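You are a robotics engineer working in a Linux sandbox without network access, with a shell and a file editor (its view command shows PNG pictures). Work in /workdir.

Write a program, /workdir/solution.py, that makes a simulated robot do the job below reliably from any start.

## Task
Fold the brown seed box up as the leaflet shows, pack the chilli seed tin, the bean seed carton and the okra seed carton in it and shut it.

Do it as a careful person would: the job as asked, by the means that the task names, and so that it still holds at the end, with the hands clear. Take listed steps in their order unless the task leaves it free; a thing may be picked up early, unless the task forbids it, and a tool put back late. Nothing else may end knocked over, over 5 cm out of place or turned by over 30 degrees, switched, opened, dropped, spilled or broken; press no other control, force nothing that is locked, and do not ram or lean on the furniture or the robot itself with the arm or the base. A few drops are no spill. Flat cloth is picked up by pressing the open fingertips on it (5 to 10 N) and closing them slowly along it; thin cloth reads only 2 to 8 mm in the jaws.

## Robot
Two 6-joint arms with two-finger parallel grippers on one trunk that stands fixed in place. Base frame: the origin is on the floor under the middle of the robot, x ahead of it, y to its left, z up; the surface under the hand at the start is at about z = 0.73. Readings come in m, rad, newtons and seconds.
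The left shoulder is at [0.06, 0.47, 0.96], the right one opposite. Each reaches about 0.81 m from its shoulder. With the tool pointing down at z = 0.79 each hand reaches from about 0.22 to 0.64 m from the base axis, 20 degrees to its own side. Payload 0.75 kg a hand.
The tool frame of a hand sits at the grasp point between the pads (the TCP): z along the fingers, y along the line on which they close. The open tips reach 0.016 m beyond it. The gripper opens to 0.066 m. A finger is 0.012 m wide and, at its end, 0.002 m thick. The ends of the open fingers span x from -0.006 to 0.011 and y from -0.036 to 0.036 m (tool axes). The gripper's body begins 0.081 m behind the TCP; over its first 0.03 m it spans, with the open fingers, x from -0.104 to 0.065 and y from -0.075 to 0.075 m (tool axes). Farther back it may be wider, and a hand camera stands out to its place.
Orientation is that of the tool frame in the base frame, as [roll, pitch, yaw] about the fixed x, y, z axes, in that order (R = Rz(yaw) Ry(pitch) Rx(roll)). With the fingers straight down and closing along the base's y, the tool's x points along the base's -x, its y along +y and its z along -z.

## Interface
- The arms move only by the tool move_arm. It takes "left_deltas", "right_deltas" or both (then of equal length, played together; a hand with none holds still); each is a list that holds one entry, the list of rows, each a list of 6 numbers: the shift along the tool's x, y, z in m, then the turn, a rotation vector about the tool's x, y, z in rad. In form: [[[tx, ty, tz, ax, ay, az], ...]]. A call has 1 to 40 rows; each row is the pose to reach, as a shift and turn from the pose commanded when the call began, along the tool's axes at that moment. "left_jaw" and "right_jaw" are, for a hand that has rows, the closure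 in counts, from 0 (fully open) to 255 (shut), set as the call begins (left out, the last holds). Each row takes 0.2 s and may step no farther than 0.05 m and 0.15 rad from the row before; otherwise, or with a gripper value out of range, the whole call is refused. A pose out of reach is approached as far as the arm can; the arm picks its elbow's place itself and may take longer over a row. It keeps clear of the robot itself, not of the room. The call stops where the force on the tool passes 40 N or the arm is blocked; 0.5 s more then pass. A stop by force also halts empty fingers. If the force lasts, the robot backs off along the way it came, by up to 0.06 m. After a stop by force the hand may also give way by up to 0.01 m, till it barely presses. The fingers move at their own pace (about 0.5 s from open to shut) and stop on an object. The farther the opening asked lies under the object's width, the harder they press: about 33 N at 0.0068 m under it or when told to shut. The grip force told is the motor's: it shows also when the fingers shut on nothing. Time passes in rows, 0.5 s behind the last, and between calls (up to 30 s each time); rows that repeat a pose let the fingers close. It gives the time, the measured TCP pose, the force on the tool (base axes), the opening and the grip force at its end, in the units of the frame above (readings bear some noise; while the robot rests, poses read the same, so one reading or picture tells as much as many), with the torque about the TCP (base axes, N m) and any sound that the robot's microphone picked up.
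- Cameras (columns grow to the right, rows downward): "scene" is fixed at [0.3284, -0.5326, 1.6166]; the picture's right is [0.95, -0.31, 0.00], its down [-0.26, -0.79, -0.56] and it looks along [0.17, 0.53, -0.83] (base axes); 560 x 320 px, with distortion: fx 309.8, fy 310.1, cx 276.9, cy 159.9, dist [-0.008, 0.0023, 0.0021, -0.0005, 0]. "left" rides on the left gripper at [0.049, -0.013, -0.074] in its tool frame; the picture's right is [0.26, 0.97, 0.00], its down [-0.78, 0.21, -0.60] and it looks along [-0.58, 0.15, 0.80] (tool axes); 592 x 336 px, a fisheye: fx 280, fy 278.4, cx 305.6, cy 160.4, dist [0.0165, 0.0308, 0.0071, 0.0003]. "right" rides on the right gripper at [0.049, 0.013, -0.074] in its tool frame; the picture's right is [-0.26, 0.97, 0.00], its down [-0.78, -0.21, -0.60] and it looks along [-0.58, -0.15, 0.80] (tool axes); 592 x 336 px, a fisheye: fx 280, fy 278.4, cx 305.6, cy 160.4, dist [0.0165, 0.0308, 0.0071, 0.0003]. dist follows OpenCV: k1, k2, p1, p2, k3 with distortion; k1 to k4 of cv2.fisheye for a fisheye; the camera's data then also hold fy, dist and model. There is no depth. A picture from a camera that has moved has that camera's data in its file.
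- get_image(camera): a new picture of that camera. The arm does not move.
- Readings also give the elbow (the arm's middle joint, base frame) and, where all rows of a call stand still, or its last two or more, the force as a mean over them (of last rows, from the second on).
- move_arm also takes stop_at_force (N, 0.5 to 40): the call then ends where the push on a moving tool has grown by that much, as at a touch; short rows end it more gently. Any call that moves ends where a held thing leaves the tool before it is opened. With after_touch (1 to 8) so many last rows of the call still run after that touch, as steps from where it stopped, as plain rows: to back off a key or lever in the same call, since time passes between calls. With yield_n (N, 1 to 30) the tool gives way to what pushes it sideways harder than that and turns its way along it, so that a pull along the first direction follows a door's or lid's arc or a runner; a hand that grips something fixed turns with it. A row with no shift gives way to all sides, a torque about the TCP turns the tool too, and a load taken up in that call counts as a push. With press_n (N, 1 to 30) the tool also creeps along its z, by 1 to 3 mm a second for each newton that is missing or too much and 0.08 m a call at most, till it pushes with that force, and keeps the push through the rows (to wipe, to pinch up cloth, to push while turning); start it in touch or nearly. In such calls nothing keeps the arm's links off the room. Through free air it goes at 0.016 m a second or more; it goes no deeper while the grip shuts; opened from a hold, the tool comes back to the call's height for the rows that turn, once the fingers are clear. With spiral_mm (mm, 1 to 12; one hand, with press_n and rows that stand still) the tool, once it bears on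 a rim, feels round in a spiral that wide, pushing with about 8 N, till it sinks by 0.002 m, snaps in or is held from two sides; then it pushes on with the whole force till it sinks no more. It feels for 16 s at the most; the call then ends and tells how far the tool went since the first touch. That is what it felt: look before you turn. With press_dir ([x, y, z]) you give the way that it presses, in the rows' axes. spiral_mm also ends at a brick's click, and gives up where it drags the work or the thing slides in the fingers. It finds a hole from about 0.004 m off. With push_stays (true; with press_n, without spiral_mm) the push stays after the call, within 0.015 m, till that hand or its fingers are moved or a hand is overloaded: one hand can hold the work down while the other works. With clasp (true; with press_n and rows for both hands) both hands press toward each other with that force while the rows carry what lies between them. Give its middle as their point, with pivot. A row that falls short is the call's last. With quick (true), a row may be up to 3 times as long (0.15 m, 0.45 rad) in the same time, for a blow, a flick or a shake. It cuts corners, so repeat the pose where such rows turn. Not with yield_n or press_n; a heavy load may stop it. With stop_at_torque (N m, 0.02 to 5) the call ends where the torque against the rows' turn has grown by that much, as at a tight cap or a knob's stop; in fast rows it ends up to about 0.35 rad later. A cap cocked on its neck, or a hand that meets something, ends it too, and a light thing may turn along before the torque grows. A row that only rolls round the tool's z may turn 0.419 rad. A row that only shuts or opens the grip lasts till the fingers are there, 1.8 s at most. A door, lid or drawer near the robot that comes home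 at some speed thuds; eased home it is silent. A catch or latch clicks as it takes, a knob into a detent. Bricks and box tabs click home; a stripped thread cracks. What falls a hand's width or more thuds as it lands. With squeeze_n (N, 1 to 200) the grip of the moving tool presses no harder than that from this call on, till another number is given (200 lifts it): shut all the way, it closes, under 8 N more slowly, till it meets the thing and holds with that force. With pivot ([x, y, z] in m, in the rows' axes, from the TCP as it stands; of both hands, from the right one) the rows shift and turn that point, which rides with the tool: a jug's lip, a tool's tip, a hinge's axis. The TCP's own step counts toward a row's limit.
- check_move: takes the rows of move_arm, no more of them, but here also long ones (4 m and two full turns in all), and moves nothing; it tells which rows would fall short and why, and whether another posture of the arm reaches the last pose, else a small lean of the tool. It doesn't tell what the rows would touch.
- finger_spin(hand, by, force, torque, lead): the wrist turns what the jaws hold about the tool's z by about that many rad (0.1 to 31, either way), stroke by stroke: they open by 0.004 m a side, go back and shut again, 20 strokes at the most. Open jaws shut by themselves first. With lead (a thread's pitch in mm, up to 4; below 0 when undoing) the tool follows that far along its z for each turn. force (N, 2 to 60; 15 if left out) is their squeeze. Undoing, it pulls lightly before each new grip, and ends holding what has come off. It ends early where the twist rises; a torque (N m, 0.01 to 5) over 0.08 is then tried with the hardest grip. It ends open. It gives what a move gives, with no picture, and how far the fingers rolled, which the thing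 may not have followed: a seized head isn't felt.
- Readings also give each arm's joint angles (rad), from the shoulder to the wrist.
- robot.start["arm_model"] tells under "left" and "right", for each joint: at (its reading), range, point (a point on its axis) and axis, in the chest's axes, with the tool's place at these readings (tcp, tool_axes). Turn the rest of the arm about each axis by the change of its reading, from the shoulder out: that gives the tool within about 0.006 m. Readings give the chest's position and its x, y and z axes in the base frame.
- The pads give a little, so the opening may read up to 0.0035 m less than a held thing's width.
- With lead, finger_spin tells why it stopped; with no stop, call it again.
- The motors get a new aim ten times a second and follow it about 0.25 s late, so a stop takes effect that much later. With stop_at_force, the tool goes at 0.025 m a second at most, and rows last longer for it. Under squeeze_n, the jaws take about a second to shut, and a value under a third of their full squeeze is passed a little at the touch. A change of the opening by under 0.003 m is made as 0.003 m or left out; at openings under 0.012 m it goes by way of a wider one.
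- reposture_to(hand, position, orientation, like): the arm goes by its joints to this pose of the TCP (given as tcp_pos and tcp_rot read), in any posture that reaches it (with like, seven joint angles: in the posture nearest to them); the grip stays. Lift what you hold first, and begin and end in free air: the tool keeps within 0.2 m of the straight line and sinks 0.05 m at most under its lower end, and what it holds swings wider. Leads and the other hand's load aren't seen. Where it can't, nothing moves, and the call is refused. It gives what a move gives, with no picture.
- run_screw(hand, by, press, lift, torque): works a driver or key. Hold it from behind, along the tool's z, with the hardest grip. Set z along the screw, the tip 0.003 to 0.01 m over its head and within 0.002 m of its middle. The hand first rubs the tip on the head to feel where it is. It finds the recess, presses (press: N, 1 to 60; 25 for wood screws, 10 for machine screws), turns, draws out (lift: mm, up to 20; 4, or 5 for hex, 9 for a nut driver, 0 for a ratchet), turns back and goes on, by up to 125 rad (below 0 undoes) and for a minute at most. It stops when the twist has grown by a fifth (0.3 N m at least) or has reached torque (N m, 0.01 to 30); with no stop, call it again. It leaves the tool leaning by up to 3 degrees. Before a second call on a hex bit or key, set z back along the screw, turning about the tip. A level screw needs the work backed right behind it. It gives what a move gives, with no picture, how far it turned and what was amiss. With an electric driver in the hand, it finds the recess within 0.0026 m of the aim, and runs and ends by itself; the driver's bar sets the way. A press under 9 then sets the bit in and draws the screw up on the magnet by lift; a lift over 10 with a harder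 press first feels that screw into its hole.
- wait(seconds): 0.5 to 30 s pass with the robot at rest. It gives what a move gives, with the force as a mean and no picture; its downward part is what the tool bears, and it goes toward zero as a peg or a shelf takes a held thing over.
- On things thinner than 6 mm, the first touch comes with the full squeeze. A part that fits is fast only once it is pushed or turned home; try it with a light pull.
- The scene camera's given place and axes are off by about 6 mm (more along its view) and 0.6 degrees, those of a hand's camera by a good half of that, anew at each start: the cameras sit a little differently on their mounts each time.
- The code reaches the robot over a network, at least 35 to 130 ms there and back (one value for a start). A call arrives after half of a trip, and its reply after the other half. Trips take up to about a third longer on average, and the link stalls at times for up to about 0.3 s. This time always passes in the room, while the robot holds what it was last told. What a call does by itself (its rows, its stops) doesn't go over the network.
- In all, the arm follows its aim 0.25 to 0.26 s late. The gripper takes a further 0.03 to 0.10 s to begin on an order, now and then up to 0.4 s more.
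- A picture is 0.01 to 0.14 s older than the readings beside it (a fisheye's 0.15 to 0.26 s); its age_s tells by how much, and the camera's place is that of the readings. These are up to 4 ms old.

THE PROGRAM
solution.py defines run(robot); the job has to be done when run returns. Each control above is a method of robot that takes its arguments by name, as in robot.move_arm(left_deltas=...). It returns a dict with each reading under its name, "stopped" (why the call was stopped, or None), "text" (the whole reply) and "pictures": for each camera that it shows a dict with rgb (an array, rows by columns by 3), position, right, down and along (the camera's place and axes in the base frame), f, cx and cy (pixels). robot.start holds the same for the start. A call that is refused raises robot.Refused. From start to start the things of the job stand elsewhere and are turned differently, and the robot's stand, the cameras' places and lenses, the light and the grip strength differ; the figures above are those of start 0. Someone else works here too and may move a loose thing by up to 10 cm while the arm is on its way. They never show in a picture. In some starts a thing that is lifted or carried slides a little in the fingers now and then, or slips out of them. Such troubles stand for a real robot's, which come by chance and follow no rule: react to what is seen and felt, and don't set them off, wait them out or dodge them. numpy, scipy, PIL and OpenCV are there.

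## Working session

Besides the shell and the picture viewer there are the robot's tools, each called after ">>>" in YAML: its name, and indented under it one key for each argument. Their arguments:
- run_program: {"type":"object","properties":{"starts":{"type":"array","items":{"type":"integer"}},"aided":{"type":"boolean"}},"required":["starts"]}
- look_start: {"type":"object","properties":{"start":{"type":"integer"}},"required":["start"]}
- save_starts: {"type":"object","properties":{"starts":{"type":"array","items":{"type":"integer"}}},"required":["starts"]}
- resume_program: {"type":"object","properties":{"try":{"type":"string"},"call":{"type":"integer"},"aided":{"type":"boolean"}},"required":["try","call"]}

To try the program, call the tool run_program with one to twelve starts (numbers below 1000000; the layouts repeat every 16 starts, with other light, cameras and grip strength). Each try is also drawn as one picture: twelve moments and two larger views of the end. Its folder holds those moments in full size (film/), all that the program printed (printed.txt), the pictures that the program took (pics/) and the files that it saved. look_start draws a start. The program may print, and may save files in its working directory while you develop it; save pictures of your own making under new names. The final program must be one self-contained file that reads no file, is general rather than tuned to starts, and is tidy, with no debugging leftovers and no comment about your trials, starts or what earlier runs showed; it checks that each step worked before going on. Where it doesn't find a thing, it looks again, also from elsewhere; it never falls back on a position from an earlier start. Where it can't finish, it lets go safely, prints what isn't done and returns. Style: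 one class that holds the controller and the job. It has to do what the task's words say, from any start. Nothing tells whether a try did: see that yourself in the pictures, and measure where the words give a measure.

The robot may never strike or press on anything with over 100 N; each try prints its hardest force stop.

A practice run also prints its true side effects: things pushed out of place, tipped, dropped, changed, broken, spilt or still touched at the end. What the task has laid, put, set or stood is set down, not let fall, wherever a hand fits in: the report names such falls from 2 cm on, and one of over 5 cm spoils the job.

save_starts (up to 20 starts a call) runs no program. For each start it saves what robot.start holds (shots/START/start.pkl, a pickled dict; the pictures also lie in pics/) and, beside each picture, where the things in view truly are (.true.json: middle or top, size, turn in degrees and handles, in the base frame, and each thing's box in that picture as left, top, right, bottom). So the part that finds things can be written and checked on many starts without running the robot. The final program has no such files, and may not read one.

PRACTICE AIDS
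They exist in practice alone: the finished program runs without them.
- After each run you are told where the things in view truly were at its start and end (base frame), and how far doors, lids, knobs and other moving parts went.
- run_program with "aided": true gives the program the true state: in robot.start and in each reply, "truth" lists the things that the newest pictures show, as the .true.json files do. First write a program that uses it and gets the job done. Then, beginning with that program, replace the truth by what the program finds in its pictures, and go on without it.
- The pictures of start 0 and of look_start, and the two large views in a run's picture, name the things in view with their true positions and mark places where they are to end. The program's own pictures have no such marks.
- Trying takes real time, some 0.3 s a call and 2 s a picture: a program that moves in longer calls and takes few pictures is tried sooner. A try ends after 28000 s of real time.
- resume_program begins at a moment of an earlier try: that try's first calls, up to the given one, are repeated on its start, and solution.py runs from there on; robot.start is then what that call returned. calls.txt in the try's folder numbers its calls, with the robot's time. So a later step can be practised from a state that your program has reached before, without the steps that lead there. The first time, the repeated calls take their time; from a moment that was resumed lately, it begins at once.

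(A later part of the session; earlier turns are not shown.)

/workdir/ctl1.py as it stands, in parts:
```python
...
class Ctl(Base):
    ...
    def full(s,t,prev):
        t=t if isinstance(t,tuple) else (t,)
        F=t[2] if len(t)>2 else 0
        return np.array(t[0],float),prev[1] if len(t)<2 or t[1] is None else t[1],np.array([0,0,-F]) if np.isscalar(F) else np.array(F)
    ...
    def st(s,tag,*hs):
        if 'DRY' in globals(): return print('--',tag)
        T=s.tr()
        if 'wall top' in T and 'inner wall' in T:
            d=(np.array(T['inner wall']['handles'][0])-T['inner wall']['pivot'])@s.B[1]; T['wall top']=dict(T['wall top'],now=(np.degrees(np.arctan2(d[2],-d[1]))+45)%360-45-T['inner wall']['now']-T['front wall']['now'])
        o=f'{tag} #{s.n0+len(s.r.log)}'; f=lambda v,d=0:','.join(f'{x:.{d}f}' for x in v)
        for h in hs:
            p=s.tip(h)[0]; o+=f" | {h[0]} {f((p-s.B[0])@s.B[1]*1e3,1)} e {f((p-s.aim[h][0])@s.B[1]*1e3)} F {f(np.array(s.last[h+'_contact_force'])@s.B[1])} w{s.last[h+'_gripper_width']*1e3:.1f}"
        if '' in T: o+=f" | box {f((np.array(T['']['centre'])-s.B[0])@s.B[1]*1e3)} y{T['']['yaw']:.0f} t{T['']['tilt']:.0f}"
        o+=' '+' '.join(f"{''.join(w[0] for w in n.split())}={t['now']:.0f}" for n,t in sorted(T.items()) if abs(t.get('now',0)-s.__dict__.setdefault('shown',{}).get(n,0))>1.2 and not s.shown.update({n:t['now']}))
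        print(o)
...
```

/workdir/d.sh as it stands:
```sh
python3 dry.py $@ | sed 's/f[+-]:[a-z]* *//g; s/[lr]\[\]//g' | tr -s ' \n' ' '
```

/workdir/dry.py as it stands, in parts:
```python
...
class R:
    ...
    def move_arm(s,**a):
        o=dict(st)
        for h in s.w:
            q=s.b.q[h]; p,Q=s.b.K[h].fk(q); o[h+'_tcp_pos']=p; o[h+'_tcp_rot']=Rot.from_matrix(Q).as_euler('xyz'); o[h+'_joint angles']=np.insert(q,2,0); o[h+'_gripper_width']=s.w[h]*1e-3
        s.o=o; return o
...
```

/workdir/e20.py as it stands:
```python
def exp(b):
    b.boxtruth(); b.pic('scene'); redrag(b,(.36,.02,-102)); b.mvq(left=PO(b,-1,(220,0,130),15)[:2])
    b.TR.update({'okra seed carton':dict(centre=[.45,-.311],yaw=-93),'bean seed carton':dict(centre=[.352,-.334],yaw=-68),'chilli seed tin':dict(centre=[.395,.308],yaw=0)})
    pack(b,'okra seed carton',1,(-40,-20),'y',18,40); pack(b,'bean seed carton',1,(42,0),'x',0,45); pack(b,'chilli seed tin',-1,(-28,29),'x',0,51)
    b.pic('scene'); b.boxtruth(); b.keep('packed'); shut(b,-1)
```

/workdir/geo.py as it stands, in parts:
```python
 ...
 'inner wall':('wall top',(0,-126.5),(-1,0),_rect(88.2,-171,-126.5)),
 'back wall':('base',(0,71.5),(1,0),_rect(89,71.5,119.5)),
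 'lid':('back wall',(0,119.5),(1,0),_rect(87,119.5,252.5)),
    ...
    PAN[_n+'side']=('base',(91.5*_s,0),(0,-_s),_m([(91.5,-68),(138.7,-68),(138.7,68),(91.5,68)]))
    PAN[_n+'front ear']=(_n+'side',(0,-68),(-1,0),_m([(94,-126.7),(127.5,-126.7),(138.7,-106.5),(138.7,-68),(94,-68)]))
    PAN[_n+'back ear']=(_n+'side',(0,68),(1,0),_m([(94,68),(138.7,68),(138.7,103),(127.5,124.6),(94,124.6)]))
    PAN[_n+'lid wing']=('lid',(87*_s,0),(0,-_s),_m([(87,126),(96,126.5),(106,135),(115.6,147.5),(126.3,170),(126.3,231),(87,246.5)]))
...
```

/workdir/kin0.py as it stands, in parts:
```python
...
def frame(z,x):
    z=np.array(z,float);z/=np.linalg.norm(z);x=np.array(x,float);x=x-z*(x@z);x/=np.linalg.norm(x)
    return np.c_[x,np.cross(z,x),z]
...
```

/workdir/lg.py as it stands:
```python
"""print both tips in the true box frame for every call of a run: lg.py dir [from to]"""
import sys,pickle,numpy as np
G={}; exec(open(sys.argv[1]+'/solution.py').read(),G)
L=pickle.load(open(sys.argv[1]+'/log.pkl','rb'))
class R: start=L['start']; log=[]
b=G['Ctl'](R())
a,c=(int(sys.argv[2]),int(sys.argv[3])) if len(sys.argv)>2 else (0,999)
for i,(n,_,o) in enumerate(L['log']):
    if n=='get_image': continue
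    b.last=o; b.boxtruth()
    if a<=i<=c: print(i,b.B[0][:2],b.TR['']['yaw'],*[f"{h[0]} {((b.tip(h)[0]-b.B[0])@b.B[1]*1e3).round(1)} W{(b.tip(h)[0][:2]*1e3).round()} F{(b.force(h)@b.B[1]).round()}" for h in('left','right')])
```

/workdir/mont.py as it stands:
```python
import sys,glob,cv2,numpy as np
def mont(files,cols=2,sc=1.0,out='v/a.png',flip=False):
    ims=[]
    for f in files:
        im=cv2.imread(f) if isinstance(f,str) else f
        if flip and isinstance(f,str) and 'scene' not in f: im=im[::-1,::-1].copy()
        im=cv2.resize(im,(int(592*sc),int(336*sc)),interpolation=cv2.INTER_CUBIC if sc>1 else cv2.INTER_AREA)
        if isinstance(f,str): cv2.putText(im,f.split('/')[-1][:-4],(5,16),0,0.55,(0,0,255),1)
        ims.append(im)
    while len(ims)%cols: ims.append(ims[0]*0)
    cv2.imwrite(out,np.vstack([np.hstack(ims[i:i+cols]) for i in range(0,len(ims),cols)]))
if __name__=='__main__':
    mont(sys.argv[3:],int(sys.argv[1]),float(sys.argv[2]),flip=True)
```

View /workdir/v/a.png

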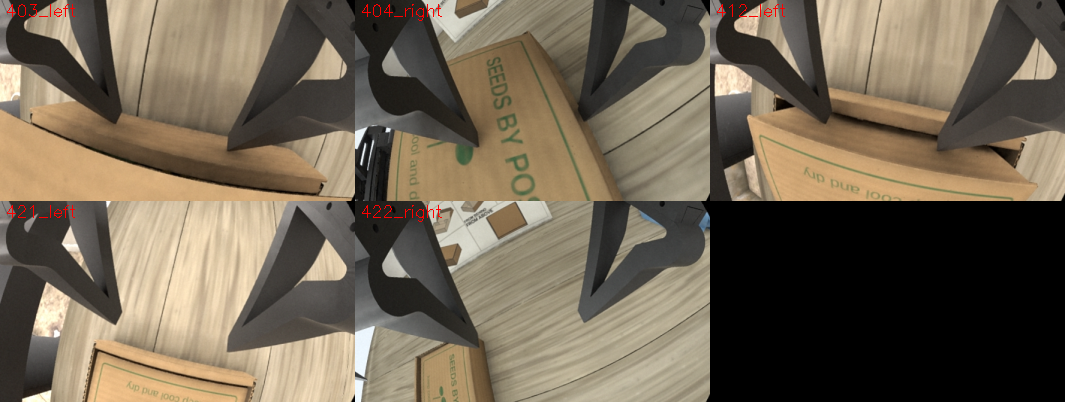

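```bash
cd /workdir && cat an4.py an5.py all.py; cat e3.py; python3 - <<'E'
import pickle
s=pickle.load(open('shots/3/start.pkl','rb'))
print(s.keys()); print({k:v for k,v in s['pictures']['left'].items() if k!='rgb'}); print(s['arm_model']['left']['point'],s['chest position'],s['chest axes'])
import json
for i in range(16):
    s=pickle.load(open(f'shots/{i}/start.pkl','rb')); print(i,s['chest position'],s['left_tcp_pos'],s['right_tcp_pos'],s['pictures']['scene']['position'], [l for l in s['text'].split('\n') if 'surface' in l or 'z =' in l])
E
```

```text
from all import *
from scipy.optimize import least_squares
F=pickle.load(open('fits.pkl','rb'))
def grav(K,q):
    t,_,J,P=K.fk(q,True)
    M=[(1,(P[1]+P[2])/2,0.8),(2,(P[2]+P[4])/2,0.74),(5,(P[4]+t)/2,0.75)]
    return np.array([sum(m*np.cross(c-P[j],[0,0,-9.81])@J[3:,j] for k,c,m in M if k>=j) for j in range(6)])
for (st,h),D in F.items():
    K=Kin(pickle.load(open(f'shots/{st}/start.pkl','rb'))['arm_model'][h])
    blocks={k:[] for k in ('joint','mount','base','grav','play')};Y=[];Wt=[]
    for d in D:
        q=q6(d['r'],h); p,R,J,_=K.fk(q,True); g=grav(K,q); dq=np.sign(q-q6(d['prev'],h))
        sk=lambda v:np.cross(np.eye(3),v).T
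        blocks['joint'].append(J); blocks['grav'].append((J*g)[:,[1,2,3,4]]); blocks['play'].append(J*dq)
        blocks['mount'].append(np.block([[R,sk(p-d['cam'][0])@R],[R*0,R]]))
        blocks['base'].append(np.block([[np.eye(3),sk(p-K.pt[1])],[R*0,np.eye(3)]]))
        C=np.linalg.inv(d['H'])*2+np.diag([.3e-3]*3+[2e-3]*3)**2
        Y.append(d['x']);Wt.append(np.linalg.cholesky(np.linalg.inv(C)).T)
    pr=dict(joint=[.04]*6,mount=[.003]*3+[.006]*3,base=[.005]*3+[.01]*3,grav=[.005,.005,.05,.05],play=[.01]*6)
    for use in (['joint','mount'],['joint','mount','base'],['joint','mount','base','grav'],['joint','mount','base','grav','play']):
        A=np.concatenate([blocks[u] for u in use],2); s=np.concatenate([pr[u] for u in use])
        AA=np.vstack([w@a for w,a in zip(Wt,A)]+[np.diag(1/s)]); yy=np.concatenate([w@y for w,y in zip(Wt,Y)]+[s*0])
        x=np.linalg.lstsq(AA,yy,rcond=None)[0]; r=np.array(Y)-A@x
        print(st,h,len(use),(np.median(np.abs(r),0)*1.48e3).round(1),'chi',((AA@x-yy)**2).sum().round(),(x*1e3).round(0 if len(use)<4 else 1) if len(use) in(2,5) else '')
        if len(use)==3: globals().setdefault('MO',{})[st,h]=(x[6:12],np.sqrt(np.diag(np.linalg.inv(AA.T@AA)))[6:12],x)
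pickle.dump(MO,open('mounts.pkl','wb'))
from all import *
from scipy.optimize import least_squares
MO=pickle.load(open('mounts.pkl','rb'))
def fmodel(g):
    xa,xb,yi,zt,xc,yc,yo,xd,yd=g; P=[];T=[];S=[]
    for s in (1,-1):
        for a,b,n in (((xd,yd,-10),(xa,yo,zt),10),((xa,yi,zt),(xb,yi,zt),6),((xb,yi,zt),(xc,yc,-20),12)):
            a=np.array(a)*[1,s,1];b=np.array(b)*[1,s,1]
            for t in np.linspace(.2,.8,n) if n==6 else np.linspace(.08,.92,n): P.append(a+(b-a)*t);T.append((b-a)/np.linalg.norm(b-a)*s)
    return np.array(P)*1e-3,np.array(T)
def mp(m0,x): return m0[0]+x[:3],Rot.from_rotvec(x[3:]).as_matrix()@m0[1]
def fmatch(c,pose,P,T,rng):
    u=c.proj(P,pose);t=c.proj(P+T*1e-3,pose)-u;n=np.c_[-t[:,1],t[:,0]]/np.linalg.norm(t,axis=1)[:,None]
    w=4;o=np.arange(-rng-w,rng+w+1);I=samp(c.lum,u[:,None]+n[:,None]*o[:,None]); U=[]
    for i,l in enumerate(I):
        s=np.correlate(np.log(l+5),np.r_[-np.ones(w),0,np.ones(w)]);j=s.argmax();x=l[j:j+2*w+1];d=np.maximum(np.diff(x),0)**2
        U.append(u[i]+n[i]*(j-rng-w+.5+(d*np.arange(2*w)).sum()/d.sum()))
    return np.array(U),n
g=np.array([7,-5,33,16,-15,33,35,17,43.]); D=[]
for i in range(16):
    s=pickle.load(open(f'shots/{i}/start.pkl','rb'))
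    for h in ('left','right'):
        c=Cam(s['pictures'][h]);prep(c);p=np.array(s[h+'_tcp_pos']);R=Rot.from_euler('xyz',s[h+'_tcp_rot']).as_matrix()
        D.append(dict(k=(i,h),c=c,m0=(R.T@(c.p-p),R.T@c.R),x=np.zeros(6)))
for h in (0,1): print(np.mean([d['m0'][0] for d in D[h::2]],0)*1e3,Rot.from_matrix([d['m0'][1] for d in D[h::2]]).mean().as_rotvec())
S=np.array([.0035]*3+[.005]*3)
for it,rng in enumerate((22,16,10,6,4,4)):
    P,T=fmodel(g)
    for d in D:
        d['U'],d['n']=fmatch(d['c'],mp(d['m0'],d['x']),P,T,rng)
    def res(d,x,P): return ((d['c'].proj(P,mp(d['m0'],x))-d['U'])*d['n']).sum(1)
    def f(v):
        P,T=fmodel(v[:9]); o=[]
        for j,d in enumerate(D):
            x=v[9+6*j:15+6*j]*S; r=res(d,x,P)*2; o+=[r/np.sqrt(1+np.abs(r)/(rng/4)),x/S]
            if d['k'] in MO: o.append((x-MO[d['k']][0])/MO[d['k']][1])
        return np.concatenate(o+[(v[:9]-[7,-5,33,16,-15,33,35,17,43.])/5])
    v=least_squares(f,np.r_[g,np.concatenate([d['x']/S for d in D])],max_nfev=8).x; g=v[:9]
    for j,d in enumerate(D): d['x']=v[9+6*j:15+6*j]*S
    print(g.round(2),np.median([np.median(np.abs(res(d,d['x'],fmodel(g)[0]))) for d in D]))
X=np.array([d['x'] for d in D])*1e3;print(X.mean(0),X.std(0))
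P,T=fmodel(g)
for d in D:
    if d['k'] in MO:
        x=least_squares(lambda x:np.r_[res(d,x*S,P)*2,x],np.zeros(6),loss='soft_l1').x*S
        print(d['k'],(x*1e3).round(1),(MO[d['k']][0]*1e3).round(1))
exec(''.join(open(f'/workdir/{f}.py').read() for f in ('lib0','kin0','ctl0','vis0','vis1')))
from mont import mont
def run(robot):
    robot=Log(robot); b=Base(robot); D=[]
    rng=np.random.default_rng(1)
    for h,sg in (('left',1),('right',-1)):
        p=np.array([0.34,sg*0.24,1.0]);R=Rz(-sg*20)@DOWN
        b.last=robot.reposture_to(hand=h,position=list(p),orientation=list(Rot.from_matrix(R).as_euler('xyz')))
        b.cmd[h]=(p,R); b.show(h)
    def rec(): D.append((dict(b.cmd),b.last))
    rec()
    for i in range(60):
        T={}
        for h,sg in (('left',1),('right',-1)):
            T[h]=(np.array([0.38,sg*0.22,0.84])+rng.uniform(-1,1,3)*[0.08,0.09,0.04],Rz(-sg*rng.uniform(20,80))@Ry(-rng.uniform(0,30))@Rz(rng.uniform(-30,30))@DOWN)
        b.go(hold=1,**T); rec()
    for h,sg in (('left',1),('right',-1)):
        b.go(hold=1,**{h:(np.array([0.38,sg*0.2,0.86]),Rz(-sg*40)@DOWN)}); rec()
    K={h:Kin(robot.start['arm_model'][h]) for h in b.cmd}
    q={h:K[h].ik(*b.cmd[h],q6(b.last,h))[0] for h in K}
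    for s in [1]*12+[-1]*16+[1]*16:
        q={h:q[h]+s*0.004 for h in q}
        b.go(**{h:K[h].fk(q[h]) for h in q}); rec()
    robot.save(D=D)
dict_keys(['stopped', 'text', 'time_s', 'left_tcp_pos', 'left_tcp_rot', 'left_contact_force', 'left_torque', 'left_gripper_width', 'left_gripper_force', 'left_joint angles', 'left_elbow', 'right_tcp_pos', 'right_tcp_rot', 'right_contact_force', 'right_torque', 'right_gripper_width', 'right_gripper_force', 'right_joint angles', 'right_elbow', 'chest position', 'chest axes', 'pictures', 'arm_model'])
{'position': array([0.329 , 0.1671, 1.0731]), 'right': array([-0.2547,  0.967 ,  0.0081]), 'down': array([0.7807, 0.2007, 0.5918]), 'along': array([ 0.5707,  0.157 , -0.806 ]), 'f': 280.0, 'cx': 305.6, 'cy': 160.4, 'fy': 278.4, 'dist': array([0.0165, 0.0308, 0.0071, 0.0003]), 'model': 'fisheye', 'age_s': 0.181}
[[0.06, 0.47, -0.048], [0.06, 0.47, 0.0], [0.06, 0.47, 0.0], [0.1591, 0.3797, 0.2749], [0.3058, 0.2459, 0.2509], [0.3792, 0.179, 0.2389], [0.3782, 0.1797, 0.1342]] [-0.0001, -0.0001, 0.96] [[1.0, -0.0002, 0.0], [0.0002, 1.0, 0.0], [0.0, 0.0, 1.0]]
0 [0.0001, 0.0, 0.96] [0.3251, 0.1401, 1.0316] [0.3117, -0.1682, 1.0536] [ 0.3284 -0.5326  1.6166] []
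1 [-0.0002, 0.0001, 0.9601] [0.3726, 0.1892, 0.9593] [0.4296, -0.2292, 0.9629] [-0.5782 -0.624   2.0347] []
2 [-0.0001, -0.0001, 0.96] [0.3651, 0.2613, 0.997] [0.3406, -0.0965, 1.0029] [ 0.1462 -0.6468  1.3591] []
3 [-0.0001, -0.0001, 0.96] [0.3774, 0.1803, 0.9991] [0.3559, -0.2197, 1.0284] [ 0.1558 -0.5498  1.6001] []
4 [-0.0001, -0.0002, 0.96] [0.3249, 0.1416, 1.0519] [0.2816, -0.0696, 1.0363] [-0.2771 -0.3877  1.8696] []
5 [-0.0, -0.0002, 0.96] [0.2674, 0.1127, 1.0649] [0.3277, -0.1337, 0.9969] [ 0.1449 -0.6969  1.3954] []
6 [-0.0001, -0.0001, 0.96] [0.338, 0.1076, 1.0382] [0.3208, -0.1496, 1.0406] [ 0.3533 -0.5198  1.5399] []
7 [0.0004, -0.0, 0.96] [0.3364, 0.1103, 1.0418] [0.3584, -0.2163, 1.0443] [-0.0947 -0.2519  1.6476] []
8 [-0.0, 0.0001, 0.9601] [0.3932, 0.1425, 0.9784] [0.4663, -0.3227, 0.9639] [-0.0712 -0.8755  2.2455] []
9 [-0.0001, 0.0001, 0.96] [0.3281, 0.1331, 1.0322] [0.3709, -0.1932, 1.0224] [-0.6967 -1.4939  1.9283] []
10 [0.0, -0.0002, 0.9601] [0.428, 0.2546, 0.9981] [0.3376, -0.1075, 1.0351] [ 0.0817 -1.0103  2.0826] []
11 [0.0001, -0.0001, 0.9601] [0.3764, 0.1822, 0.9895] [0.3203, -0.1518, 1.0333] [ 0.1057 -0.6458  1.8993] []
12 [0.0, -0.0001, 0.96] [0.3368, 0.1087, 1.0028] [0.3698, -0.1955, 0.9972] [ 0.3878 -0.8083  1.3425] []
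13 [-0.0001, 0.0001, 0.9601] [0.3149, 0.1631, 1.0426] [0.3227, -0.1452, 1.005] [-0.0317 -1.3072  1.702 ] []
14 [0.0, 0.0001, 0.96] [0.2873, 0.0417, 1.0443] [0.3367, -0.2486, 1.0625] [-0.2403 -0.7259  2.2332] []
15 [0.0, -0.0001, 0.9599] [0.3293, 0.1308, 1.0494] [0.3941, -0.1397, 0.9679] [ 0.3451 -0.7304  1.3315] []
```

```bash
cd /workdir && for d in runs/0[01]* runs/02*; do for f in $d/out.txt $d/printed.txt; do [ -f $f ] && grep -q "deg r" $f && echo $d && grep -A1 "deg r" $f | grep -v '^--' | sed 's/\[[^]]*\]//g' | tr -s ' ' | cut -c1-170; done; done | tail -50
```

```text
runs/017_start14
right side 30 0 10 18 0.002: 0deg r-5.2 z0.7 | 0deg r0.2 z0.3 | 10deg r1.4 z2.0 | 25deg r1.6 z2.8 | 36deg r1.3 z2.9 | 
 rest #8 | box 0,0,2 y-88 t0 rs=13
left side 12 0 10 18 0.002: 0deg r-8.8 z-0.5 | 0deg r0.8 z-0.1 | 3deg r2.1 z0.1 | 10deg r2.4 z0.6 | 20deg r2.4 z1.0 | 
 rest #15 | box 1,2,2 y-89 t0 ls=6 rs=13
right lid wing 20 0 10 18 0.002: 0deg r-5.6 z0.3 | 0deg r1.0 z0.5 | 5deg r3.0 z1.6 | 11deg r3.8 z2.3 | 20deg r4.1 z2.9 | 
 rest #22 | box -2,0,2 y-89 t0 ls=6 rlw=4 rs=13
left lid wing 35 30 10 18 0.002: 0deg r-7.8 z5.6 | 0deg r14.1 z6.2 | 0deg r23.7 z17.6 | 0deg r29.4 z20.7 | 0deg r28.8 z19.7 | 
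 rest #29 | box 1,-0,2 y-89 t0 ls=6 rlw=4 rs=13
left lid wing 35 0 10 18 0.002: 0deg r-5.0 z2.8 | 0deg r1.1 z1.0 | 7deg r2.0 z2.8 | 12deg r2.3 z3.2 | 15deg r2.7 z3.4 | 
 rest #36 | box 1,1,2 y-89 t0 ls=6 rlw=4 rs=13
left lid wing 50 0 10 18 0.002: 0deg r-5.7 z1.3 | 0deg r0.9 z1.4 | 7deg r1.5 z3.0 | 0deg r29.4 z14.6 | 0deg r30.2 z17.2 | 
 rest #43 | box 1,-0,2 y-89 t0 ls=6 rlw=4 rs=13
runs/021_start14
front wall 12 0 8 10 0.002: 0deg r-4.4 z12.4 | 0deg r10.2 z15.4 | 0deg r17.8 z37.0 | 0deg r18.3 z52.1 | 0deg r18.9 z64.7 | 
 rest #65 | box -1,4,2 y-97 t0 iw=1 lbe=-1 lfe=-1 llw=2 ls=82 rbe=16 rfe=1 rlw=4 rs=71
runs/023_start14
front wall 12 0 8 10 0.002: 0deg r23.8 z7.0 | 0deg r31.3 z7.2 | 9deg r33.6 z7.9 | 0deg r45.5 z45.3 | 0deg r45.8 z57.3 | 
 rest #74 | box 0,1,2 y-89 t0 iw=1 lbe=86 lfe=83 ls=81 rbe=86 rfe=87 rlw=4 rs=81
```

```bash
cd /workdir; ls runs/037_start14/pics/*.png runs/045_start14/pics/*.png runs/049_start14/pics/*.png runs/007_start14/pics/*.png | tr '\n' ' '; du -sh runs; df -h . | tail -1
```

```text
runs/007_start14/pics/000_left.png runs/007_start14/pics/000_right.png runs/007_start14/pics/000_scene.png runs/007_start14/pics/003_scene.png runs/007_start14/pics/005_left.png runs/007_start14/pics/008_left.png runs/007_start14/pics/010_left.png runs/007_start14/pics/012_left.png runs/007_start14/pics/015_left.png runs/007_start14/pics/017_left.png runs/007_start14/pics/020_left.png runs/007_start14/pics/023_left.png runs/007_start14/pics/025_left.png runs/007_start14/pics/027_left.png runs/007_start14/pics/030_left.png runs/007_start14/pics/033_left.png runs/007_start14/pics/036_left.png runs/007_start14/pics/038_left.png runs/007_start14/pics/041_left.png runs/007_start14/pics/043_left.png runs/007_start14/pics/046_left.png runs/007_start14/pics/049_left.png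 runs/007_start14/pics/051_left.png runs/007_start14/pics/054_left.png runs/007_start14/pics/058_left.png runs/007_start14/pics/061_left.png runs/007_start14/pics/063_left.png runs/007_start14/pics/066_left.png runs/007_start14/pics/068_left.png runs/007_start14/pics/071_left.png runs/007_start14/pics/074_left.png runs/007_start14/pics/076_left.png runs/007_start14/pics/079_left.png runs/007_start14/pics/081_left.png runs/007_start14/pics/085_right.png runs/007_start14/pics/088_right.png runs/007_start14/pics/090_right.png runs/007_start14/pics/093_right.png runs/007_start14/pics/095_right.png runs/007_start14/pics/098_right.png runs/007_start14/pics/100_right.png runs/007_start14/pics/103_right.png runs/007_start14/pics/105_right.png runs/007_start14/pics/107_right.png runs/007_start14/pics/110_right.png runs/007_start14/pics/114_right.png runs/007_start14/pics/117_right.png runs/007_start14/pics/120_right.png runs/007_start14/pics/122_right.png runs/007_start14/pics/124_right.png runs/007_start14/pics/127_right.png runs/007_start14/pics/129_right.png runs/007_start14/pics/131_right.png runs/007_start14/pics/134_right.png runs/007_start14/pics/136_right.png runs/007_start14/pics/138_right.png runs/007_start14/pics/140_right.png runs/007_start14/pics/142_right.png runs/007_start14/pics/144_right.png runs/007_start14/pics/147_right.png runs/007_start14/pics/149_right.png runs/007_start14/pics/151_right.png runs/007_start14/pics/154_right.png runs/007_start14/pics/156_right.png runs/037_start14/pics/119_right.png runs/037_start14/pics/169_scene.png runs/037_start14/pics/170_left.png runs/037_start14/pics/171_right.png runs/037_start14/pics/185_scene.png runs/037_start14/pics/186_left.png runs/037_start14/pics/202_left.png runs/037_start14/pics/218_left.png runs/037_start14/pics/220_left.png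 runs/045_start14/pics/258_right.png runs/045_start14/pics/287_right.png runs/045_start14/pics/304_scene.png runs/045_start14/pics/305_left.png runs/049_start14/pics/320_scene.png runs/049_start14/pics/321_left.png runs/049_start14/pics/339_right.png runs/049_start14/pics/341_right.png runs/049_start14/pics/350_right.png runs/049_start14/pics/351_left.png 594M	runs
/dev/vda        252G  2.1G   80G   3% /
```

```bash
cd /workdir && python3 mont.py 2 1 runs/037_start14/pics/170_left.png runs/037_start14/pics/171_right.png runs/045_start14/pics/305_left.png runs/007_start14/pics/030_left.png; cat e4.py | head -20
```

```text
def exp(b):
    b.boxtruth()
    OL=b.O([sd(30),0,-cd(30)],[0,-1,0]); OR=b.O([-sd(35),0,-cd(35)],[0,-1,0])
    b.mvq(left=(b.W(-10,0,90),OL),right=(b.W(170,0,90),OR),jaw=dict(left=0,right=25))
    b.mv(left=b.W(25,0,20),right=b.W(160,0,50),free=True,hold=1)
    b.mv(left=[b.W(25,0,4),(b.W(25,0,4),None,10)],n=2)
    w=[0.0135]
    def W(x,z,tilt=50,F=0):
        OR=b.O([-sd(tilt),0,-cd(tilt)],[0,-1,0]); return b.W(x,0,z)+OR[:,1]*w[0]*np.sign(OR[2,1]),OR,F
    def s():
        p,R=b.tip('right'); p=(p-R[:,1]*w[0]*np.sign(R[2,1])-b.B[0])@b.B[1]*1e3
        print(f"({p[0]:.1f},{p[2]:.1f}) {b.tr()['right side']['now']:.0f}",end=' | ')
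    for push in (8,10,12):
        b.mv(right=[W(155,45),W(144,15)],free=True,hold=1)
        b.mv(right=[W(144,3),W(144,0),W(140-push,0)],n=2); s()
        r=48-push; b.mv(right=[W(91.5+r*cd(a),r*sd(a)) for a in (5,10,15,20,27,35,45,55)]); s()
        b.mv(right=W(160,35)); s(); b.st('')
        if b.tr()['right side']['now']>7: break
    w[0]=0
    b.mv(right=[W(155,20),W(148,4)],jaw=dict(right=0),free=True)
```

View /workdir/v/a.png

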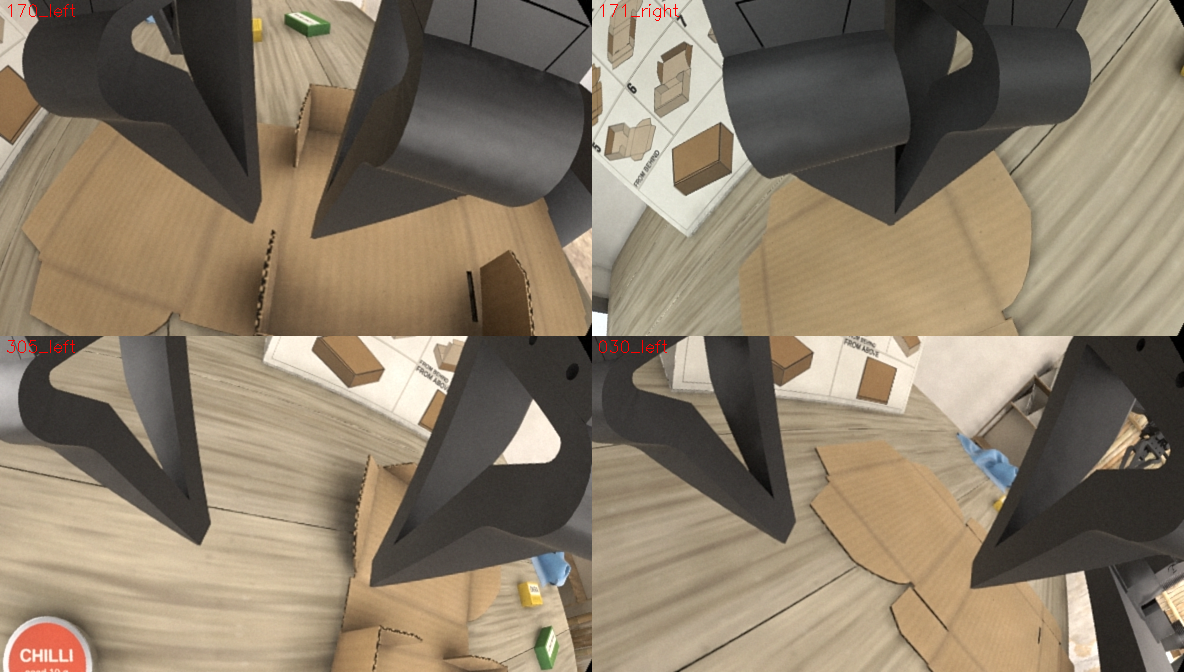

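```bash
mkdir -p /workdir/old /workdir/src && cd /workdir && mv an?.py e[0-9]*.py ctl0.py tr.py lg.py dry.py d.sh mk.sh old/ 2>/dev/null; cp h1.py ctl1.py geo.py old/
cat > src/p1.py <<'E'
"""Folds the brown seed box, packs the tin and both cartons into it and shuts it.

Lengths are in mm and angles in degrees (joints in rad). The world frame is the base frame lowered
onto the table top. The box frame has its origin under the middle of the box's floor, y toward the
lid and z up; the right hand works on its +x side and the left hand, mirrored, on its -x side.
"""
import itertools
from types import SimpleNamespace

import cv2
import numpy as np
from scipy.linalg import block_diag
from scipy.spatial.transform import Rotation

LEFT, RIGHT = -1, 1
HANDS = {LEFT: "left", RIGHT: "right"}
X, Y, Z = np.eye(3)
TABLE = 730.0 * Z

# The arms: the fingertips in the tool frame, and each joint's friction band, sag and stiffness.
TIP = np.array([2.7, 0.0, 16.5])
OPEN = 66.0
JOINTS = [0, 1, 3, 4, 5, 6]
PLAY = np.array([2.6, 20.5, 7.0, 3.3, 3.1, 3.3]) * 1e-3
SAG = np.array([0.0, 3.4, 2.2, 0.0, 0.0, 0.0]) * 1e-3
STIFFNESS = np.array([150.0, 265.0, 227.0, 78.0, 37.0, 10.0])
# Spread of an arm's errors: joint zeros, camera mount (shift, turn), shoulder (shift, turn).
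ARM_SPREAD = np.repeat([2.0, 3.5, 0.3, 6.0, 0.6], [6, 3, 3, 3, 3])
# An open finger in the tool frame: three edges of its outline, and points that enclose it.
FINGER_EDGES = [((13.4, 46.3, -10), (7.6, 35.8, 17)), ((5.6, 33.2, 17), (-0.2, 33.2, 17)),
                ((-2.15, 33.2, 17), (-15, 36.7, -20))]
FINGER_PARTS = [[(8, 33, 17), (8, 36, 17), (-2, 33, 17), (-24, 38, -45), (21, 60, -45), (-24, 40, -70), (21, 60, -60)],
                [(0, 40, -38), (22, 40, -42), (14, 76, -36), (24, 76, -42), (26, 76, -56), (0, 76, -70)]]

# What is packed: length, width and height, the hues of its top (OpenCV scale), place and turn in the box.
ITEMS = {
    "okra seed carton": SimpleNamespace(size=(60, 40, 20), hue=(19, 33), place=(-40, -20), turn=0),
    "bean seed carton": SimpleNamespace(size=(75, 45, 20), hue=(38, 85), place=(42, 0), turn=90),
    "chilli seed tin": SimpleNamespace(size=(51, 51, 20), hue=(-8, 8), place=(-28, 31), turn=90),
}


def vec(*values):
    return np.array(values, float)


def unit(v):
    return v / np.linalg.norm(v, axis=-1, keepdims=True)


def sin(angle):
    return np.sin(np.radians(angle))


def cos(angle):
    return np.cos(np.radians(angle))


def wrap(angle, period=360):
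    return (angle + period / 2) % period - period / 2


def rot(turn):
    """The matrix of a rotation vector given in degrees."""
    return cv2.Rodrigues(np.radians(np.asarray(turn, float)))[0]


def turn_of(matrix):
    """The rotation vector of a matrix, in degrees."""
    return Rotation.from_matrix(matrix).as_rotvec(degrees=True)


def tool(tilt, heading=0, roll=0, lean=0):
    """Tool axes for the right hand in the box frame.

    The fingers tilt from straight down toward -x (heading 0) or +y (heading 90). They close in that
    upright plane at roll 0 and across it at roll 90, camera on top. Lean then swings them toward +y.
    """
    down = np.c_[-Y, -X, -Z]
    return rot(X * lean) @ rot(-Z * heading) @ rot(Y * tilt) @ down @ rot(Z * roll)


def blank():
    """The panels: parent, hinge point, hinge axis, flat outline and the kind of each of its sides.

    A side is a cut edge (c), a fold (f) or of no use to the eye (-).
    """
    def strip(half, near, far):
        return [(-half, near), (half, near), (half, far), (-half, far)]

    table = {
        "floor": (None, (0, 0), X, strip(91.5, -71.5, 71.5), "----"),
        "front wall": ("floor", (0, -71.5), -X, strip(89, -119.5, -71.5), "f-f-"),
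        "wall top": ("front wall", (0, -119.5), -X, strip(88.2, -126.5, -119.5), "----"),
        "inner wall": ("wall top", (0, -126.5), -X, strip(88.2, -171.5, -126.5), "ccfc"),
        "back wall": ("floor", (0, 71.5), X, strip(89, 71.5, 119.5), "f---"),
        "lid": ("back wall", (0, 119.5), X, strip(87, 119.5, 252.5), "f---"),
        "flap": ("lid", (0, 252.5), X, [(-82, 252.5), (82, 252.5), (70.5, 292.5), (-70.5, 292.5)], "fccc"),
    }
    for s, hand in HANDS.items():
        half = {
            "side": ("floor", (91.5 * s, 0), -s * Y, [(91.5, -68), (138.7, -68), (138.7, 68), (91.5, 68)], "-c-f"),
            "front ear": (f"{hand} side", (0, -68), -X,
                          [(94, -126.7), (127.5, -126.7), (138.7, -106.5), (138.7, -68), (94, -68)], "cccf-"),
            "back ear": (f"{hand} side", (0, 68), X,
                         [(94, 68), (138.7, 68), (138.7, 103), (127.5, 124.6), (94, 124.6)], "fcc--"),
            "wing": ("lid", (87 * s, 0), -s * Y,
                     [(87, 126), (96, 126.5), (106, 135), (115.6, 147.5), (126.3, 170), (126.3, 231), (87, 246.5)],
                     "--ccccf"),
        }
        for name, (parent, hinge, axis, outline, kinds) in half.items():
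            table[f"{hand} {name}"] = (parent, hinge, axis, np.multiply(outline, (s, 1)), kinds)

    panels = {}
    for name, (parent, hinge, axis, outline, kinds) in table.items():
        corners = np.c_[outline, np.full(len(outline), 1.5)]
        sides = np.roll(corners, -1, 0) - corners
        outward = unit(np.cross(sides, Z))
        outward *= np.sign(outward[0] @ (corners[0] - corners.mean(0)))
        marks = [(corner + side * t, out, kind == "c")
                 for corner, side, out, kind in zip(corners, sides, outward, kinds) if kind != "-"
                 for t in np.linspace(0, 1, 2 * round(np.linalg.norm(side) / 7) + 1)[1::2]]
        points, normals, cut = (np.array(column) for column in zip(*marks)) if marks else (None,) * 3
        panels[name] = SimpleNamespace(parent=parent, hinge=vec(*hinge, 1.5), axis=axis, corners=corners,
                                       outward=outward, points=points, normals=normals, cut=cut)
    return panels


PANELS = blank()
HINGES = list(PANELS)[1:]


def placed(pose, folds):
    """For each panel the turn and shift that take it from the flat blank into the world."""
    frames = {"floor": (rot(Z * pose[2]), vec(pose[0], pose[1], 0))}
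    for name in HINGES:
        panel = PANELS[name]
        axes, origin = frames[panel.parent]
        bend = rot(panel.axis * folds[name])
        frames[name] = (axes @ bend, origin + axes @ (panel.hinge - bend @ panel.hinge))
    return frames


def edge_points(frames, names):
    return np.vstack([PANELS[name].points @ frames[name][0].T + frames[name][1] for name in names])


def card_depth(frames, eye, rays):
    """How far each unit ray runs from the eye before it meets the card; infinite if it misses."""
    depth = np.full(len(rays), np.inf)
    for name, (axes, origin) in frames.items():
        panel = PANELS[name]
        start, along = (eye - origin) @ axes, rays @ axes
        run = (1.5 - start[2]) / (along[:, 2] + 1e-12)
        inside = (start + along * run[:, None]) @ panel.outward.T < (panel.corners * panel.outward).sum(1)
        depth = np.where(inside.all(1) & (run > 0), np.minimum(depth, run), depth)
    return depth


def project(lens, camera, points):
    """The pixels of points in a hand's fisheye camera, which stands at camera = (place, axes)."""
    v = (points - camera[0]) @ camera[1]
    radius = np.hypot(v[..., 0], v[..., 1]) + 1e-9
    angle = np.arctan2(radius, v[..., 2])
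    bent = angle * np.polyval([*lens.dist[::-1], 1], angle ** 2)
    return v[..., :2] * (bent / radius)[..., None] * lens.focal + lens.centre


def sample(image, pixels):
    """The values of an image at fractional pixels; zero outside it."""
    grid = np.clip(pixels, -9, 4000).astype(np.float32).reshape(-1, pixels.shape[-2], 2)
    return cv2.remap(image, grid, None, cv2.INTER_LINEAR).reshape(pixels.shape[:-1] + image.shape[2:])


def filtered(profiles, kernel):
    return np.lib.stride_tricks.sliding_window_view(profiles, len(kernel), axis=-1) @ kernel


def peaks(curves):
    """The place (from the middle) and the height of each row's highest point."""
    rows, best = np.arange(len(curves)), curves[:, 1:-1].argmax(1) + 1
    before, top, after = curves[rows, best - 1], curves[rows, best], curves[rows, best + 1]
    fraction = np.clip(0.5 * (after - before) / np.maximum(2 * top - before - after, 1e-9), -1, 1)
    return best + fraction - (curves.shape[1] - 1) / 2, top


def solve(residuals, start, mean, weight, scale, noise=1.0, rounds=3):
    """Robust least squares with a Gaussian prior. Gives the solution and its information matrix."""
    x = np.array(start, float)
    for _ in range(rounds):
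        r = residuals(x)
        jacobian = np.array([residuals(x + step * 1e-3) - r for step in np.eye(len(x))]).T * 1e3
        trust = 1 / (scale ** 2 + r ** 2) / noise ** 2
        information = jacobian.T @ (jacobian * trust[:, None]) + weight
        x -= np.linalg.solve(information, jacobian.T @ (trust * r) + weight @ (x - mean))
    return x, information


E
cat > src/p2.py <<'E'
class SeedBoxJob:
    """The controller of both arms and the job. A RuntimeError means that an action has miscarried."""

    def __init__(self, robot):
        self.robot = robot
        self.reply = robot.start
        self.clicks = 0
        self.arms = {}
        for s in HANDS:
            self.set_up_arm(s)
        self.pose = None
        self.folds = dict.fromkeys(HINGES, 0.0)
        self.views = []
        self.items = {}

    # ---------------------------------------------------------------- the arms

    def set_up_arm(self, s):
        model, picture = self.reply["arm_model"][HANDS[s]], self.reply["pictures"][HANDS[s]]
        chest = np.array(self.reply["chest position"]) * 1e3 - TABLE
        place, axes = self.reading(s)
        camera_axes = rot(turn_of(np.c_[picture["right"], picture["down"], picture["along"]]))
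        arm = self.arms[s] = SimpleNamespace(
            zero=np.array(model["at"])[JOINTS], limits=np.array(model["range"])[JOINTS].T,
            points=np.array(model["point"])[JOINTS] * 1e3 + chest, axes=unit(np.array(model["axis"])[JOINTS]),
            tcp=np.array(model["tcp"]) * 1e3 + chest, tool=rot(turn_of(np.array(model["tool_axes"]).T)),
            mount=((np.array(picture["position"]) * 1e3 - TABLE - place) @ axes, axes.T @ camera_axes),
            lens=SimpleNamespace(focal=vec(picture["f"], picture["fy"]), centre=vec(picture["cx"], picture["cy"]),
                                 dist=np.array(picture["dist"])),
            errors=np.zeros(18), certainty=np.diag(ARM_SPREAD ** -2), clear=None,
            command=(place, axes), slack=np.zeros(6), settled=0, jaws=OPEN)
        arm.joints = self.read_joints(s)
        arm.aim = (*self.tip(s), np.zeros(3))

    def reading(self, s):
        place, angles = self.reply[f"{HANDS[s]}_tcp_pos"], self.reply[f"{HANDS[s]}_tcp_rot"]
        return np.array(place) * 1e3 - TABLE, Rotation.from_euler("xyz", angles).as_matrix()

    def width(self, s):
        return self.reply[f"{HANDS[s]}_gripper_width"] * 1e3

    def read_joints(self, s):
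        return self.inverse(s, *self.reading(s), np.array(self.reply[f"{HANDS[s]}_joint angles"])[JOINTS])[0]

    def forward(self, s, joints):
        """The TCP's place and axes by the arm's model, with the joints' points and axes."""
        arm = self.arms[s]
        turn, shift, points, axes = np.eye(3), np.zeros(3), [], []
        for point, axis, angle in zip(arm.points, arm.axes, np.degrees(joints - arm.zero)):
            points.append(turn @ point + shift)
            axes.append(turn @ axis)
            turn = turn @ rot(axis * angle)
            shift = points[-1] - turn @ point
        return turn @ arm.tcp + shift, turn @ arm.tool, np.array(points), np.array(axes)

    def inverse(self, s, place, axes, joints):
        for _ in range(40):
            tcp, now, points, joint_axes = self.forward(s, joints)
            miss = np.r_[(place - tcp) / 1e3, np.radians(turn_of(axes @ now.T))]
            if np.abs(miss).max() < 2e-5:
                return joints, True
            jacobian = np.c_[np.cross(joint_axes, tcp - points) / 1e3, joint_axes]
            step = np.linalg.solve(jacobian @ jacobian.T + 1e-6 * np.eye(6), jacobian @ miss)
            joints = np.clip(joints + step * min(1, 0.3 / np.abs(step).max()), *self.arms[s].limits)
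        return joints, False

    def true_tool(self, s, joints, errors):
        """Where the TCP truly is at these joint readings."""
        shoulder, tilt = self.arms[s].points[1], rot(errors[15:])
        place, axes = self.forward(s, joints + np.radians(errors[:6]))[:2]
        return shoulder + errors[12:15] + tilt @ (place - shoulder), tilt @ axes

    def tip(self, s, joints=None):
        """The point between the fingertips and the tool's axes."""
        place, axes = self.true_tool(s, self.read_joints(s) if joints is None else joints, self.arms[s].errors)
        return place + axes @ TIP, axes

    def joints_for(self, s, tip, axes, near):
        """The joint readings that truly bring the fingertips to this pose, or None."""
        arm = self.arms[s]
        shoulder, tilt, offsets = arm.points[1], rot(arm.errors[15:]), np.radians(arm.errors[:6])
        place = shoulder + (tip - axes @ TIP - shoulder - arm.errors[12:15]) @ tilt
        joints, reached = self.inverse(s, place, tilt.T @ axes, near + offsets)
        return joints - offsets if reached else None

    def posture_for(self, s, tip, axes):
        """Like joints_for, but always with the wrist bent downward, wherever the arm now is."""
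        for roll in (0, 2, -2):
            joints = self.joints_for(s, tip, axes, vec(0.8, 0.5, 1.3, 0, 1.2, roll))
            if joints is not None and joints[4] > 0:
                return joints
        return None

    def command_for(self, s, joints, slack, force):
        """The pose to ask for so that the soft joints come to rest here while the fingers exert force."""
        tcp, _, points, axes = self.forward(s, joints)
        links = ((1, (points[1] + points[2]) / 2, 7.85), (2, (points[2] + points[4]) / 2, 7.26),
                 (5, (points[4] + tcp) / 2, 7.36))
        gravity = sum((np.arange(6) <= last) * np.cross(axes, middle - points)[:, 2] * weight
                      for last, middle, weight in links) / 1e3
        push = np.cross(axes, tcp - points) @ force / 1e3
        return self.forward(s, joints + slack * PLAY + gravity * SAG + push / STIFFNESS)[:2]

    # ---------------------------------------------------------------- motion

    @staticmethod
    def interpolate(starts, paths, shift, turn, least=1):
        """Cuts the hands' paths, leg by leg and in step with each other, into short rows."""
        rows, now = {s: [] for s in paths}, dict(starts)
        for leg in range(max(map(len, paths.values()))):
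            ends = {s: path[min(leg, len(path) - 1)] for s, path in paths.items()}
            turns = {s: turn_of(now[s][1].T @ ends[s][1]) for s in paths}
            count = max(least, *(int(max(np.linalg.norm(ends[s][0] - now[s][0]) / shift,
                                         np.linalg.norm(turns[s]) / turn)) + 1 for s in paths))
            for s, end in ends.items():
                for t in np.arange(1, count + 1) / count:
                    row = [a + (b - a) * t for a, b in zip(now[s], end)]
                    row[1] = now[s][1] @ rot(turns[s] * t)
                    rows[s].append(tuple(row))
                now[s] = end
        return rows

    def play(self, rows, jaws, settle, pace=45, **options):
        """Sends rows of (fingertip place, tool axes, force) to the arms.

        With settle the hands end in free air, and what they then miss corrects later commands.
        """
        commands, ends = {s: [] for s in rows}, {}
        for s, path in rows.items():
            joints, slack = self.arms[s].joints, self.arms[s].slack
            for tip, axes, force in path:
                before, joints = joints, self.joints_for(s, tip, axes, joints)
                if joints is None:
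                    raise RuntimeError(f"the {HANDS[s]} hand cannot reach {tip.round()}")
                slack = np.clip(slack + (joints - before) / 0.002, -1, 1)
                commands[s].append(self.command_for(s, joints, slack, force))
            ends[s] = joints, slack, path[-1]
        commands = self.interpolate({s: self.arms[s].command for s in rows}, commands, pace, 8)
        for first in range(0, max(map(len, commands.values())), 40):
            self.send({s: path[first:first + 40] for s, path in commands.items()}, jaws, options)
        for s in rows:
            arm = self.arms[s]
            arm.joints, arm.slack, arm.aim = ends[s]
            if settle:
                arm.settled += 1
                gain = max(0.3, 1 / arm.settled)
                wanted, got = self.forward(s, arm.joints), self.reading(s)
                arm.command = (arm.command[0] + gain * (got[0] - wanted[0]),
                               rot(gain * turn_of(got[1] @ wanted[1].T)) @ arm.command[1])

    def send(self, commands, jaws, options):
        call = dict(options)
        for s, path in commands.items():
            place, axes = self.arms[s].command
            call[f"{HANDS[s]}_deltas"] = [[np.r_[(p - place) @ axes / 1e3, np.radians(turn_of(axes.T @ a))].tolist()
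                                           for p, a in path]]
            if jaws.get(s) is not None:
                self.arms[s].jaws = jaws[s]
                call[f"{HANDS[s]}_jaw"] = int(np.clip(round(255 * (1 - jaws[s] / OPEN)), 0, 255))
        try:
            self.reply = self.robot.move_arm(**call)
        except self.robot.Refused as refusal:
            raise RuntimeError(f"a move was refused: {refusal}") from None
        self.clicks += self.reply["text"].count("click")
        for s, path in commands.items():
            self.arms[s].command = path[-1]
        short = [line for line in self.reply["text"].splitlines() if "out of reach" in line]
        if self.reply["stopped"] or short:
            for s, arm in self.arms.items():
                arm.command, arm.joints, arm.settled = self.reading(s), self.read_joints(s), 0
                arm.aim = (*self.tip(s), np.zeros(3))
            raise RuntimeError(f"a move was cut short: {self.reply['stopped'] or short[0]}")

    def move(self, paths, jaws=None, step=25, least=1, hold=0, settle=False, **options):
        """Leads one hand or both through their poses along straight lines."""
        rows = self.interpolate({s: self.arms[s].aim for s in paths}, paths, step, 6, least)
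        self.play({s: path + path[-1:] * (hold + settle) for s, path in rows.items()}, jaws or {}, settle, **options)

    def go(self, s, *path, jaws=None, **options):
        self.move({s: path}, {s: jaws}, **options)

    def travel(self, goals, jaws=None):
        """Takes one hand or both through free air to a pose, evenly in their joints."""
        ends = {s: self.posture_for(s, *goal[:2]) for s, goal in goals.items()}
        count = 1
        for s, end in ends.items():
            if end is None:
                raise RuntimeError(f"the {HANDS[s]} hand cannot reach {goals[s][0].round()}")
            way = [self.tip(s, joints) for joints in np.linspace(self.arms[s].joints, end, 6)]
            for (a, a_axes), (b, b_axes) in zip(way, way[1:]):
                count = max(count, np.linalg.norm(b - a) / 6.5, np.linalg.norm(turn_of(a_axes.T @ b_axes)) / 1.4)
        self.play({s: [(*self.tip(s, joints), np.zeros(3))
                       for joints in np.linspace(self.arms[s].joints, end, int(count) + 2)[1:]] + [goals[s]]
                   for s, end in ends.items()}, jaws or {}, True)

    def wait(self, seconds):
        self.reply = self.robot.wait(seconds=seconds)
        self.clicks += self.reply["text"].count("click")

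    def at(self, s, point, axes, force=0, pose=None):
        """The world pose for one given in the box frame, mirrored for the left hand.

        A plain number for the force presses straight down.
        """
        pose = self.pose if pose is None else pose
        turn = rot(Z * pose[2]) @ np.diag([s, 1, 1])
        force = -force * Z if np.isscalar(force) else force
        return vec(pose[0], pose[1], 0) + turn @ point, turn @ axes @ np.diag([1, s, 1]), turn @ force

E
python3 - <<'E'
import json,numpy as np,glob
for i in range(16):
    T={}
    for f in glob.glob(f'shots/{i}/**/*.true.json',recursive=True):
        d=json.load(open(f)); d=d if isinstance(d,list) else d.get('things',d)
        T.update({t['name']:t for t in d})
    if i==0: print(T['box leaflet'],[n for n in T if 'brown' not in n])
    print(i,*[f"{n.split()[0]}({T[n]['centre'][0]*1e3:.0f},{T[n]['centre'][1]*1e3:.0f},{T[n].get('yaw',0):.0f})" for n in ('brown seed box','okra seed carton','bean seed carton','chilli seed tin','box leaflet','blue cloth') if n in T])
E
```

```text
Traceback (most recent call last):
  File "<stdin>", line 7, in <module>
KeyError: 'box leaflet'
```

```bash
cd /workdir; wc -l src/*; python3 - <<'E'
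import json,numpy as np,glob,pickle
A={}
for i in range(16):
    T={}
    for f in glob.glob(f'shots/{i}/**/*.true.json',recursive=True):
        d=json.load(open(f)); d=d if isinstance(d,list) else d.get('things',d)
        T.update({t['name']:t for t in d})
    A[i]=T
    if i==2: print(T.get('box leaflet'),[n for n in T if 'brown' not in n])
    print(i,*[f"{n.split()[0]}({T[n]['centre'][0]*1e3:.0f},{T[n]['centre'][1]*1e3:.0f},{T[n].get('yaw',0):.0f})" for n in ('brown seed box','okra seed carton','bean seed carton','chilli seed tin','box leaflet','blue cloth') if n in T])
pickle.dump(A,open('layouts.pkl','wb'))
E
```

```text
  198 src/p1.py
  209 src/p2.py
  407 total
0 brown(479,34,168) okra(498,-309,-76) bean(403,-334,-70) chilli(459,316,-100)
1 brown(470,56,157) okra(503,-270,-87) bean(408,-302,-116) chilli(421,320,-94)
None ['chilli seed tin', 'bean seed carton', 'okra seed carton']
2 brown(300,98,-50) okra(383,-216,-76) bean(289,-208,-99) chilli(334,417,-92)
3 brown(348,59,-46) okra(384,-312,-104) bean(290,-266,-103) chilli(336,298,-112)
4 brown(349,120,150) okra(461,-278,-84) bean(338,-237,-112) chilli(421,349,-75)
5 brown(354,48,151) okra(423,-289,-116) bean(339,-321,-114) chilli(388,344,-98)
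6 brown(451,59,-164) okra(557,-276,-87) bean(461,-313,-104) chilli(521,326,-115)
7 brown(357,65,-161) okra(411,-292,-90) bean(326,-299,-108) chilli(340,349,-95)
8 brown(361,52,-176) okra(454,-296,-98) bean(369,-314,-72) chilli(417,306,-98) blue(539,-489,0)
9 brown(408,40,-168) okra(512,-312,-92) bean(419,-319,-98) chilli(451,321,-93)
10 brown(445,115,171) okra(464,-248,-125) bean(367,-229,-99) chilli(392,349,-96)
11 brown(390,75,-42) okra(464,-242,-129) bean(342,-287,-85) chilli(386,357,-93)
12 brown(419,26,-164) okra(496,-334,-91) bean(406,-325,-103) chilli(462,335,-90)
13 brown(378,92,151) okra(438,-245,-99) bean(342,-252,-95) chilli(425,348,-83)
14 brown(358,-17,-88) okra(450,-311,-93) bean(352,-334,-68) chilli(395,308,-80)
15 brown(367,106,-169) okra(435,-269,-96) bean(343,-266,-81) chilli(388,343,-67)
```

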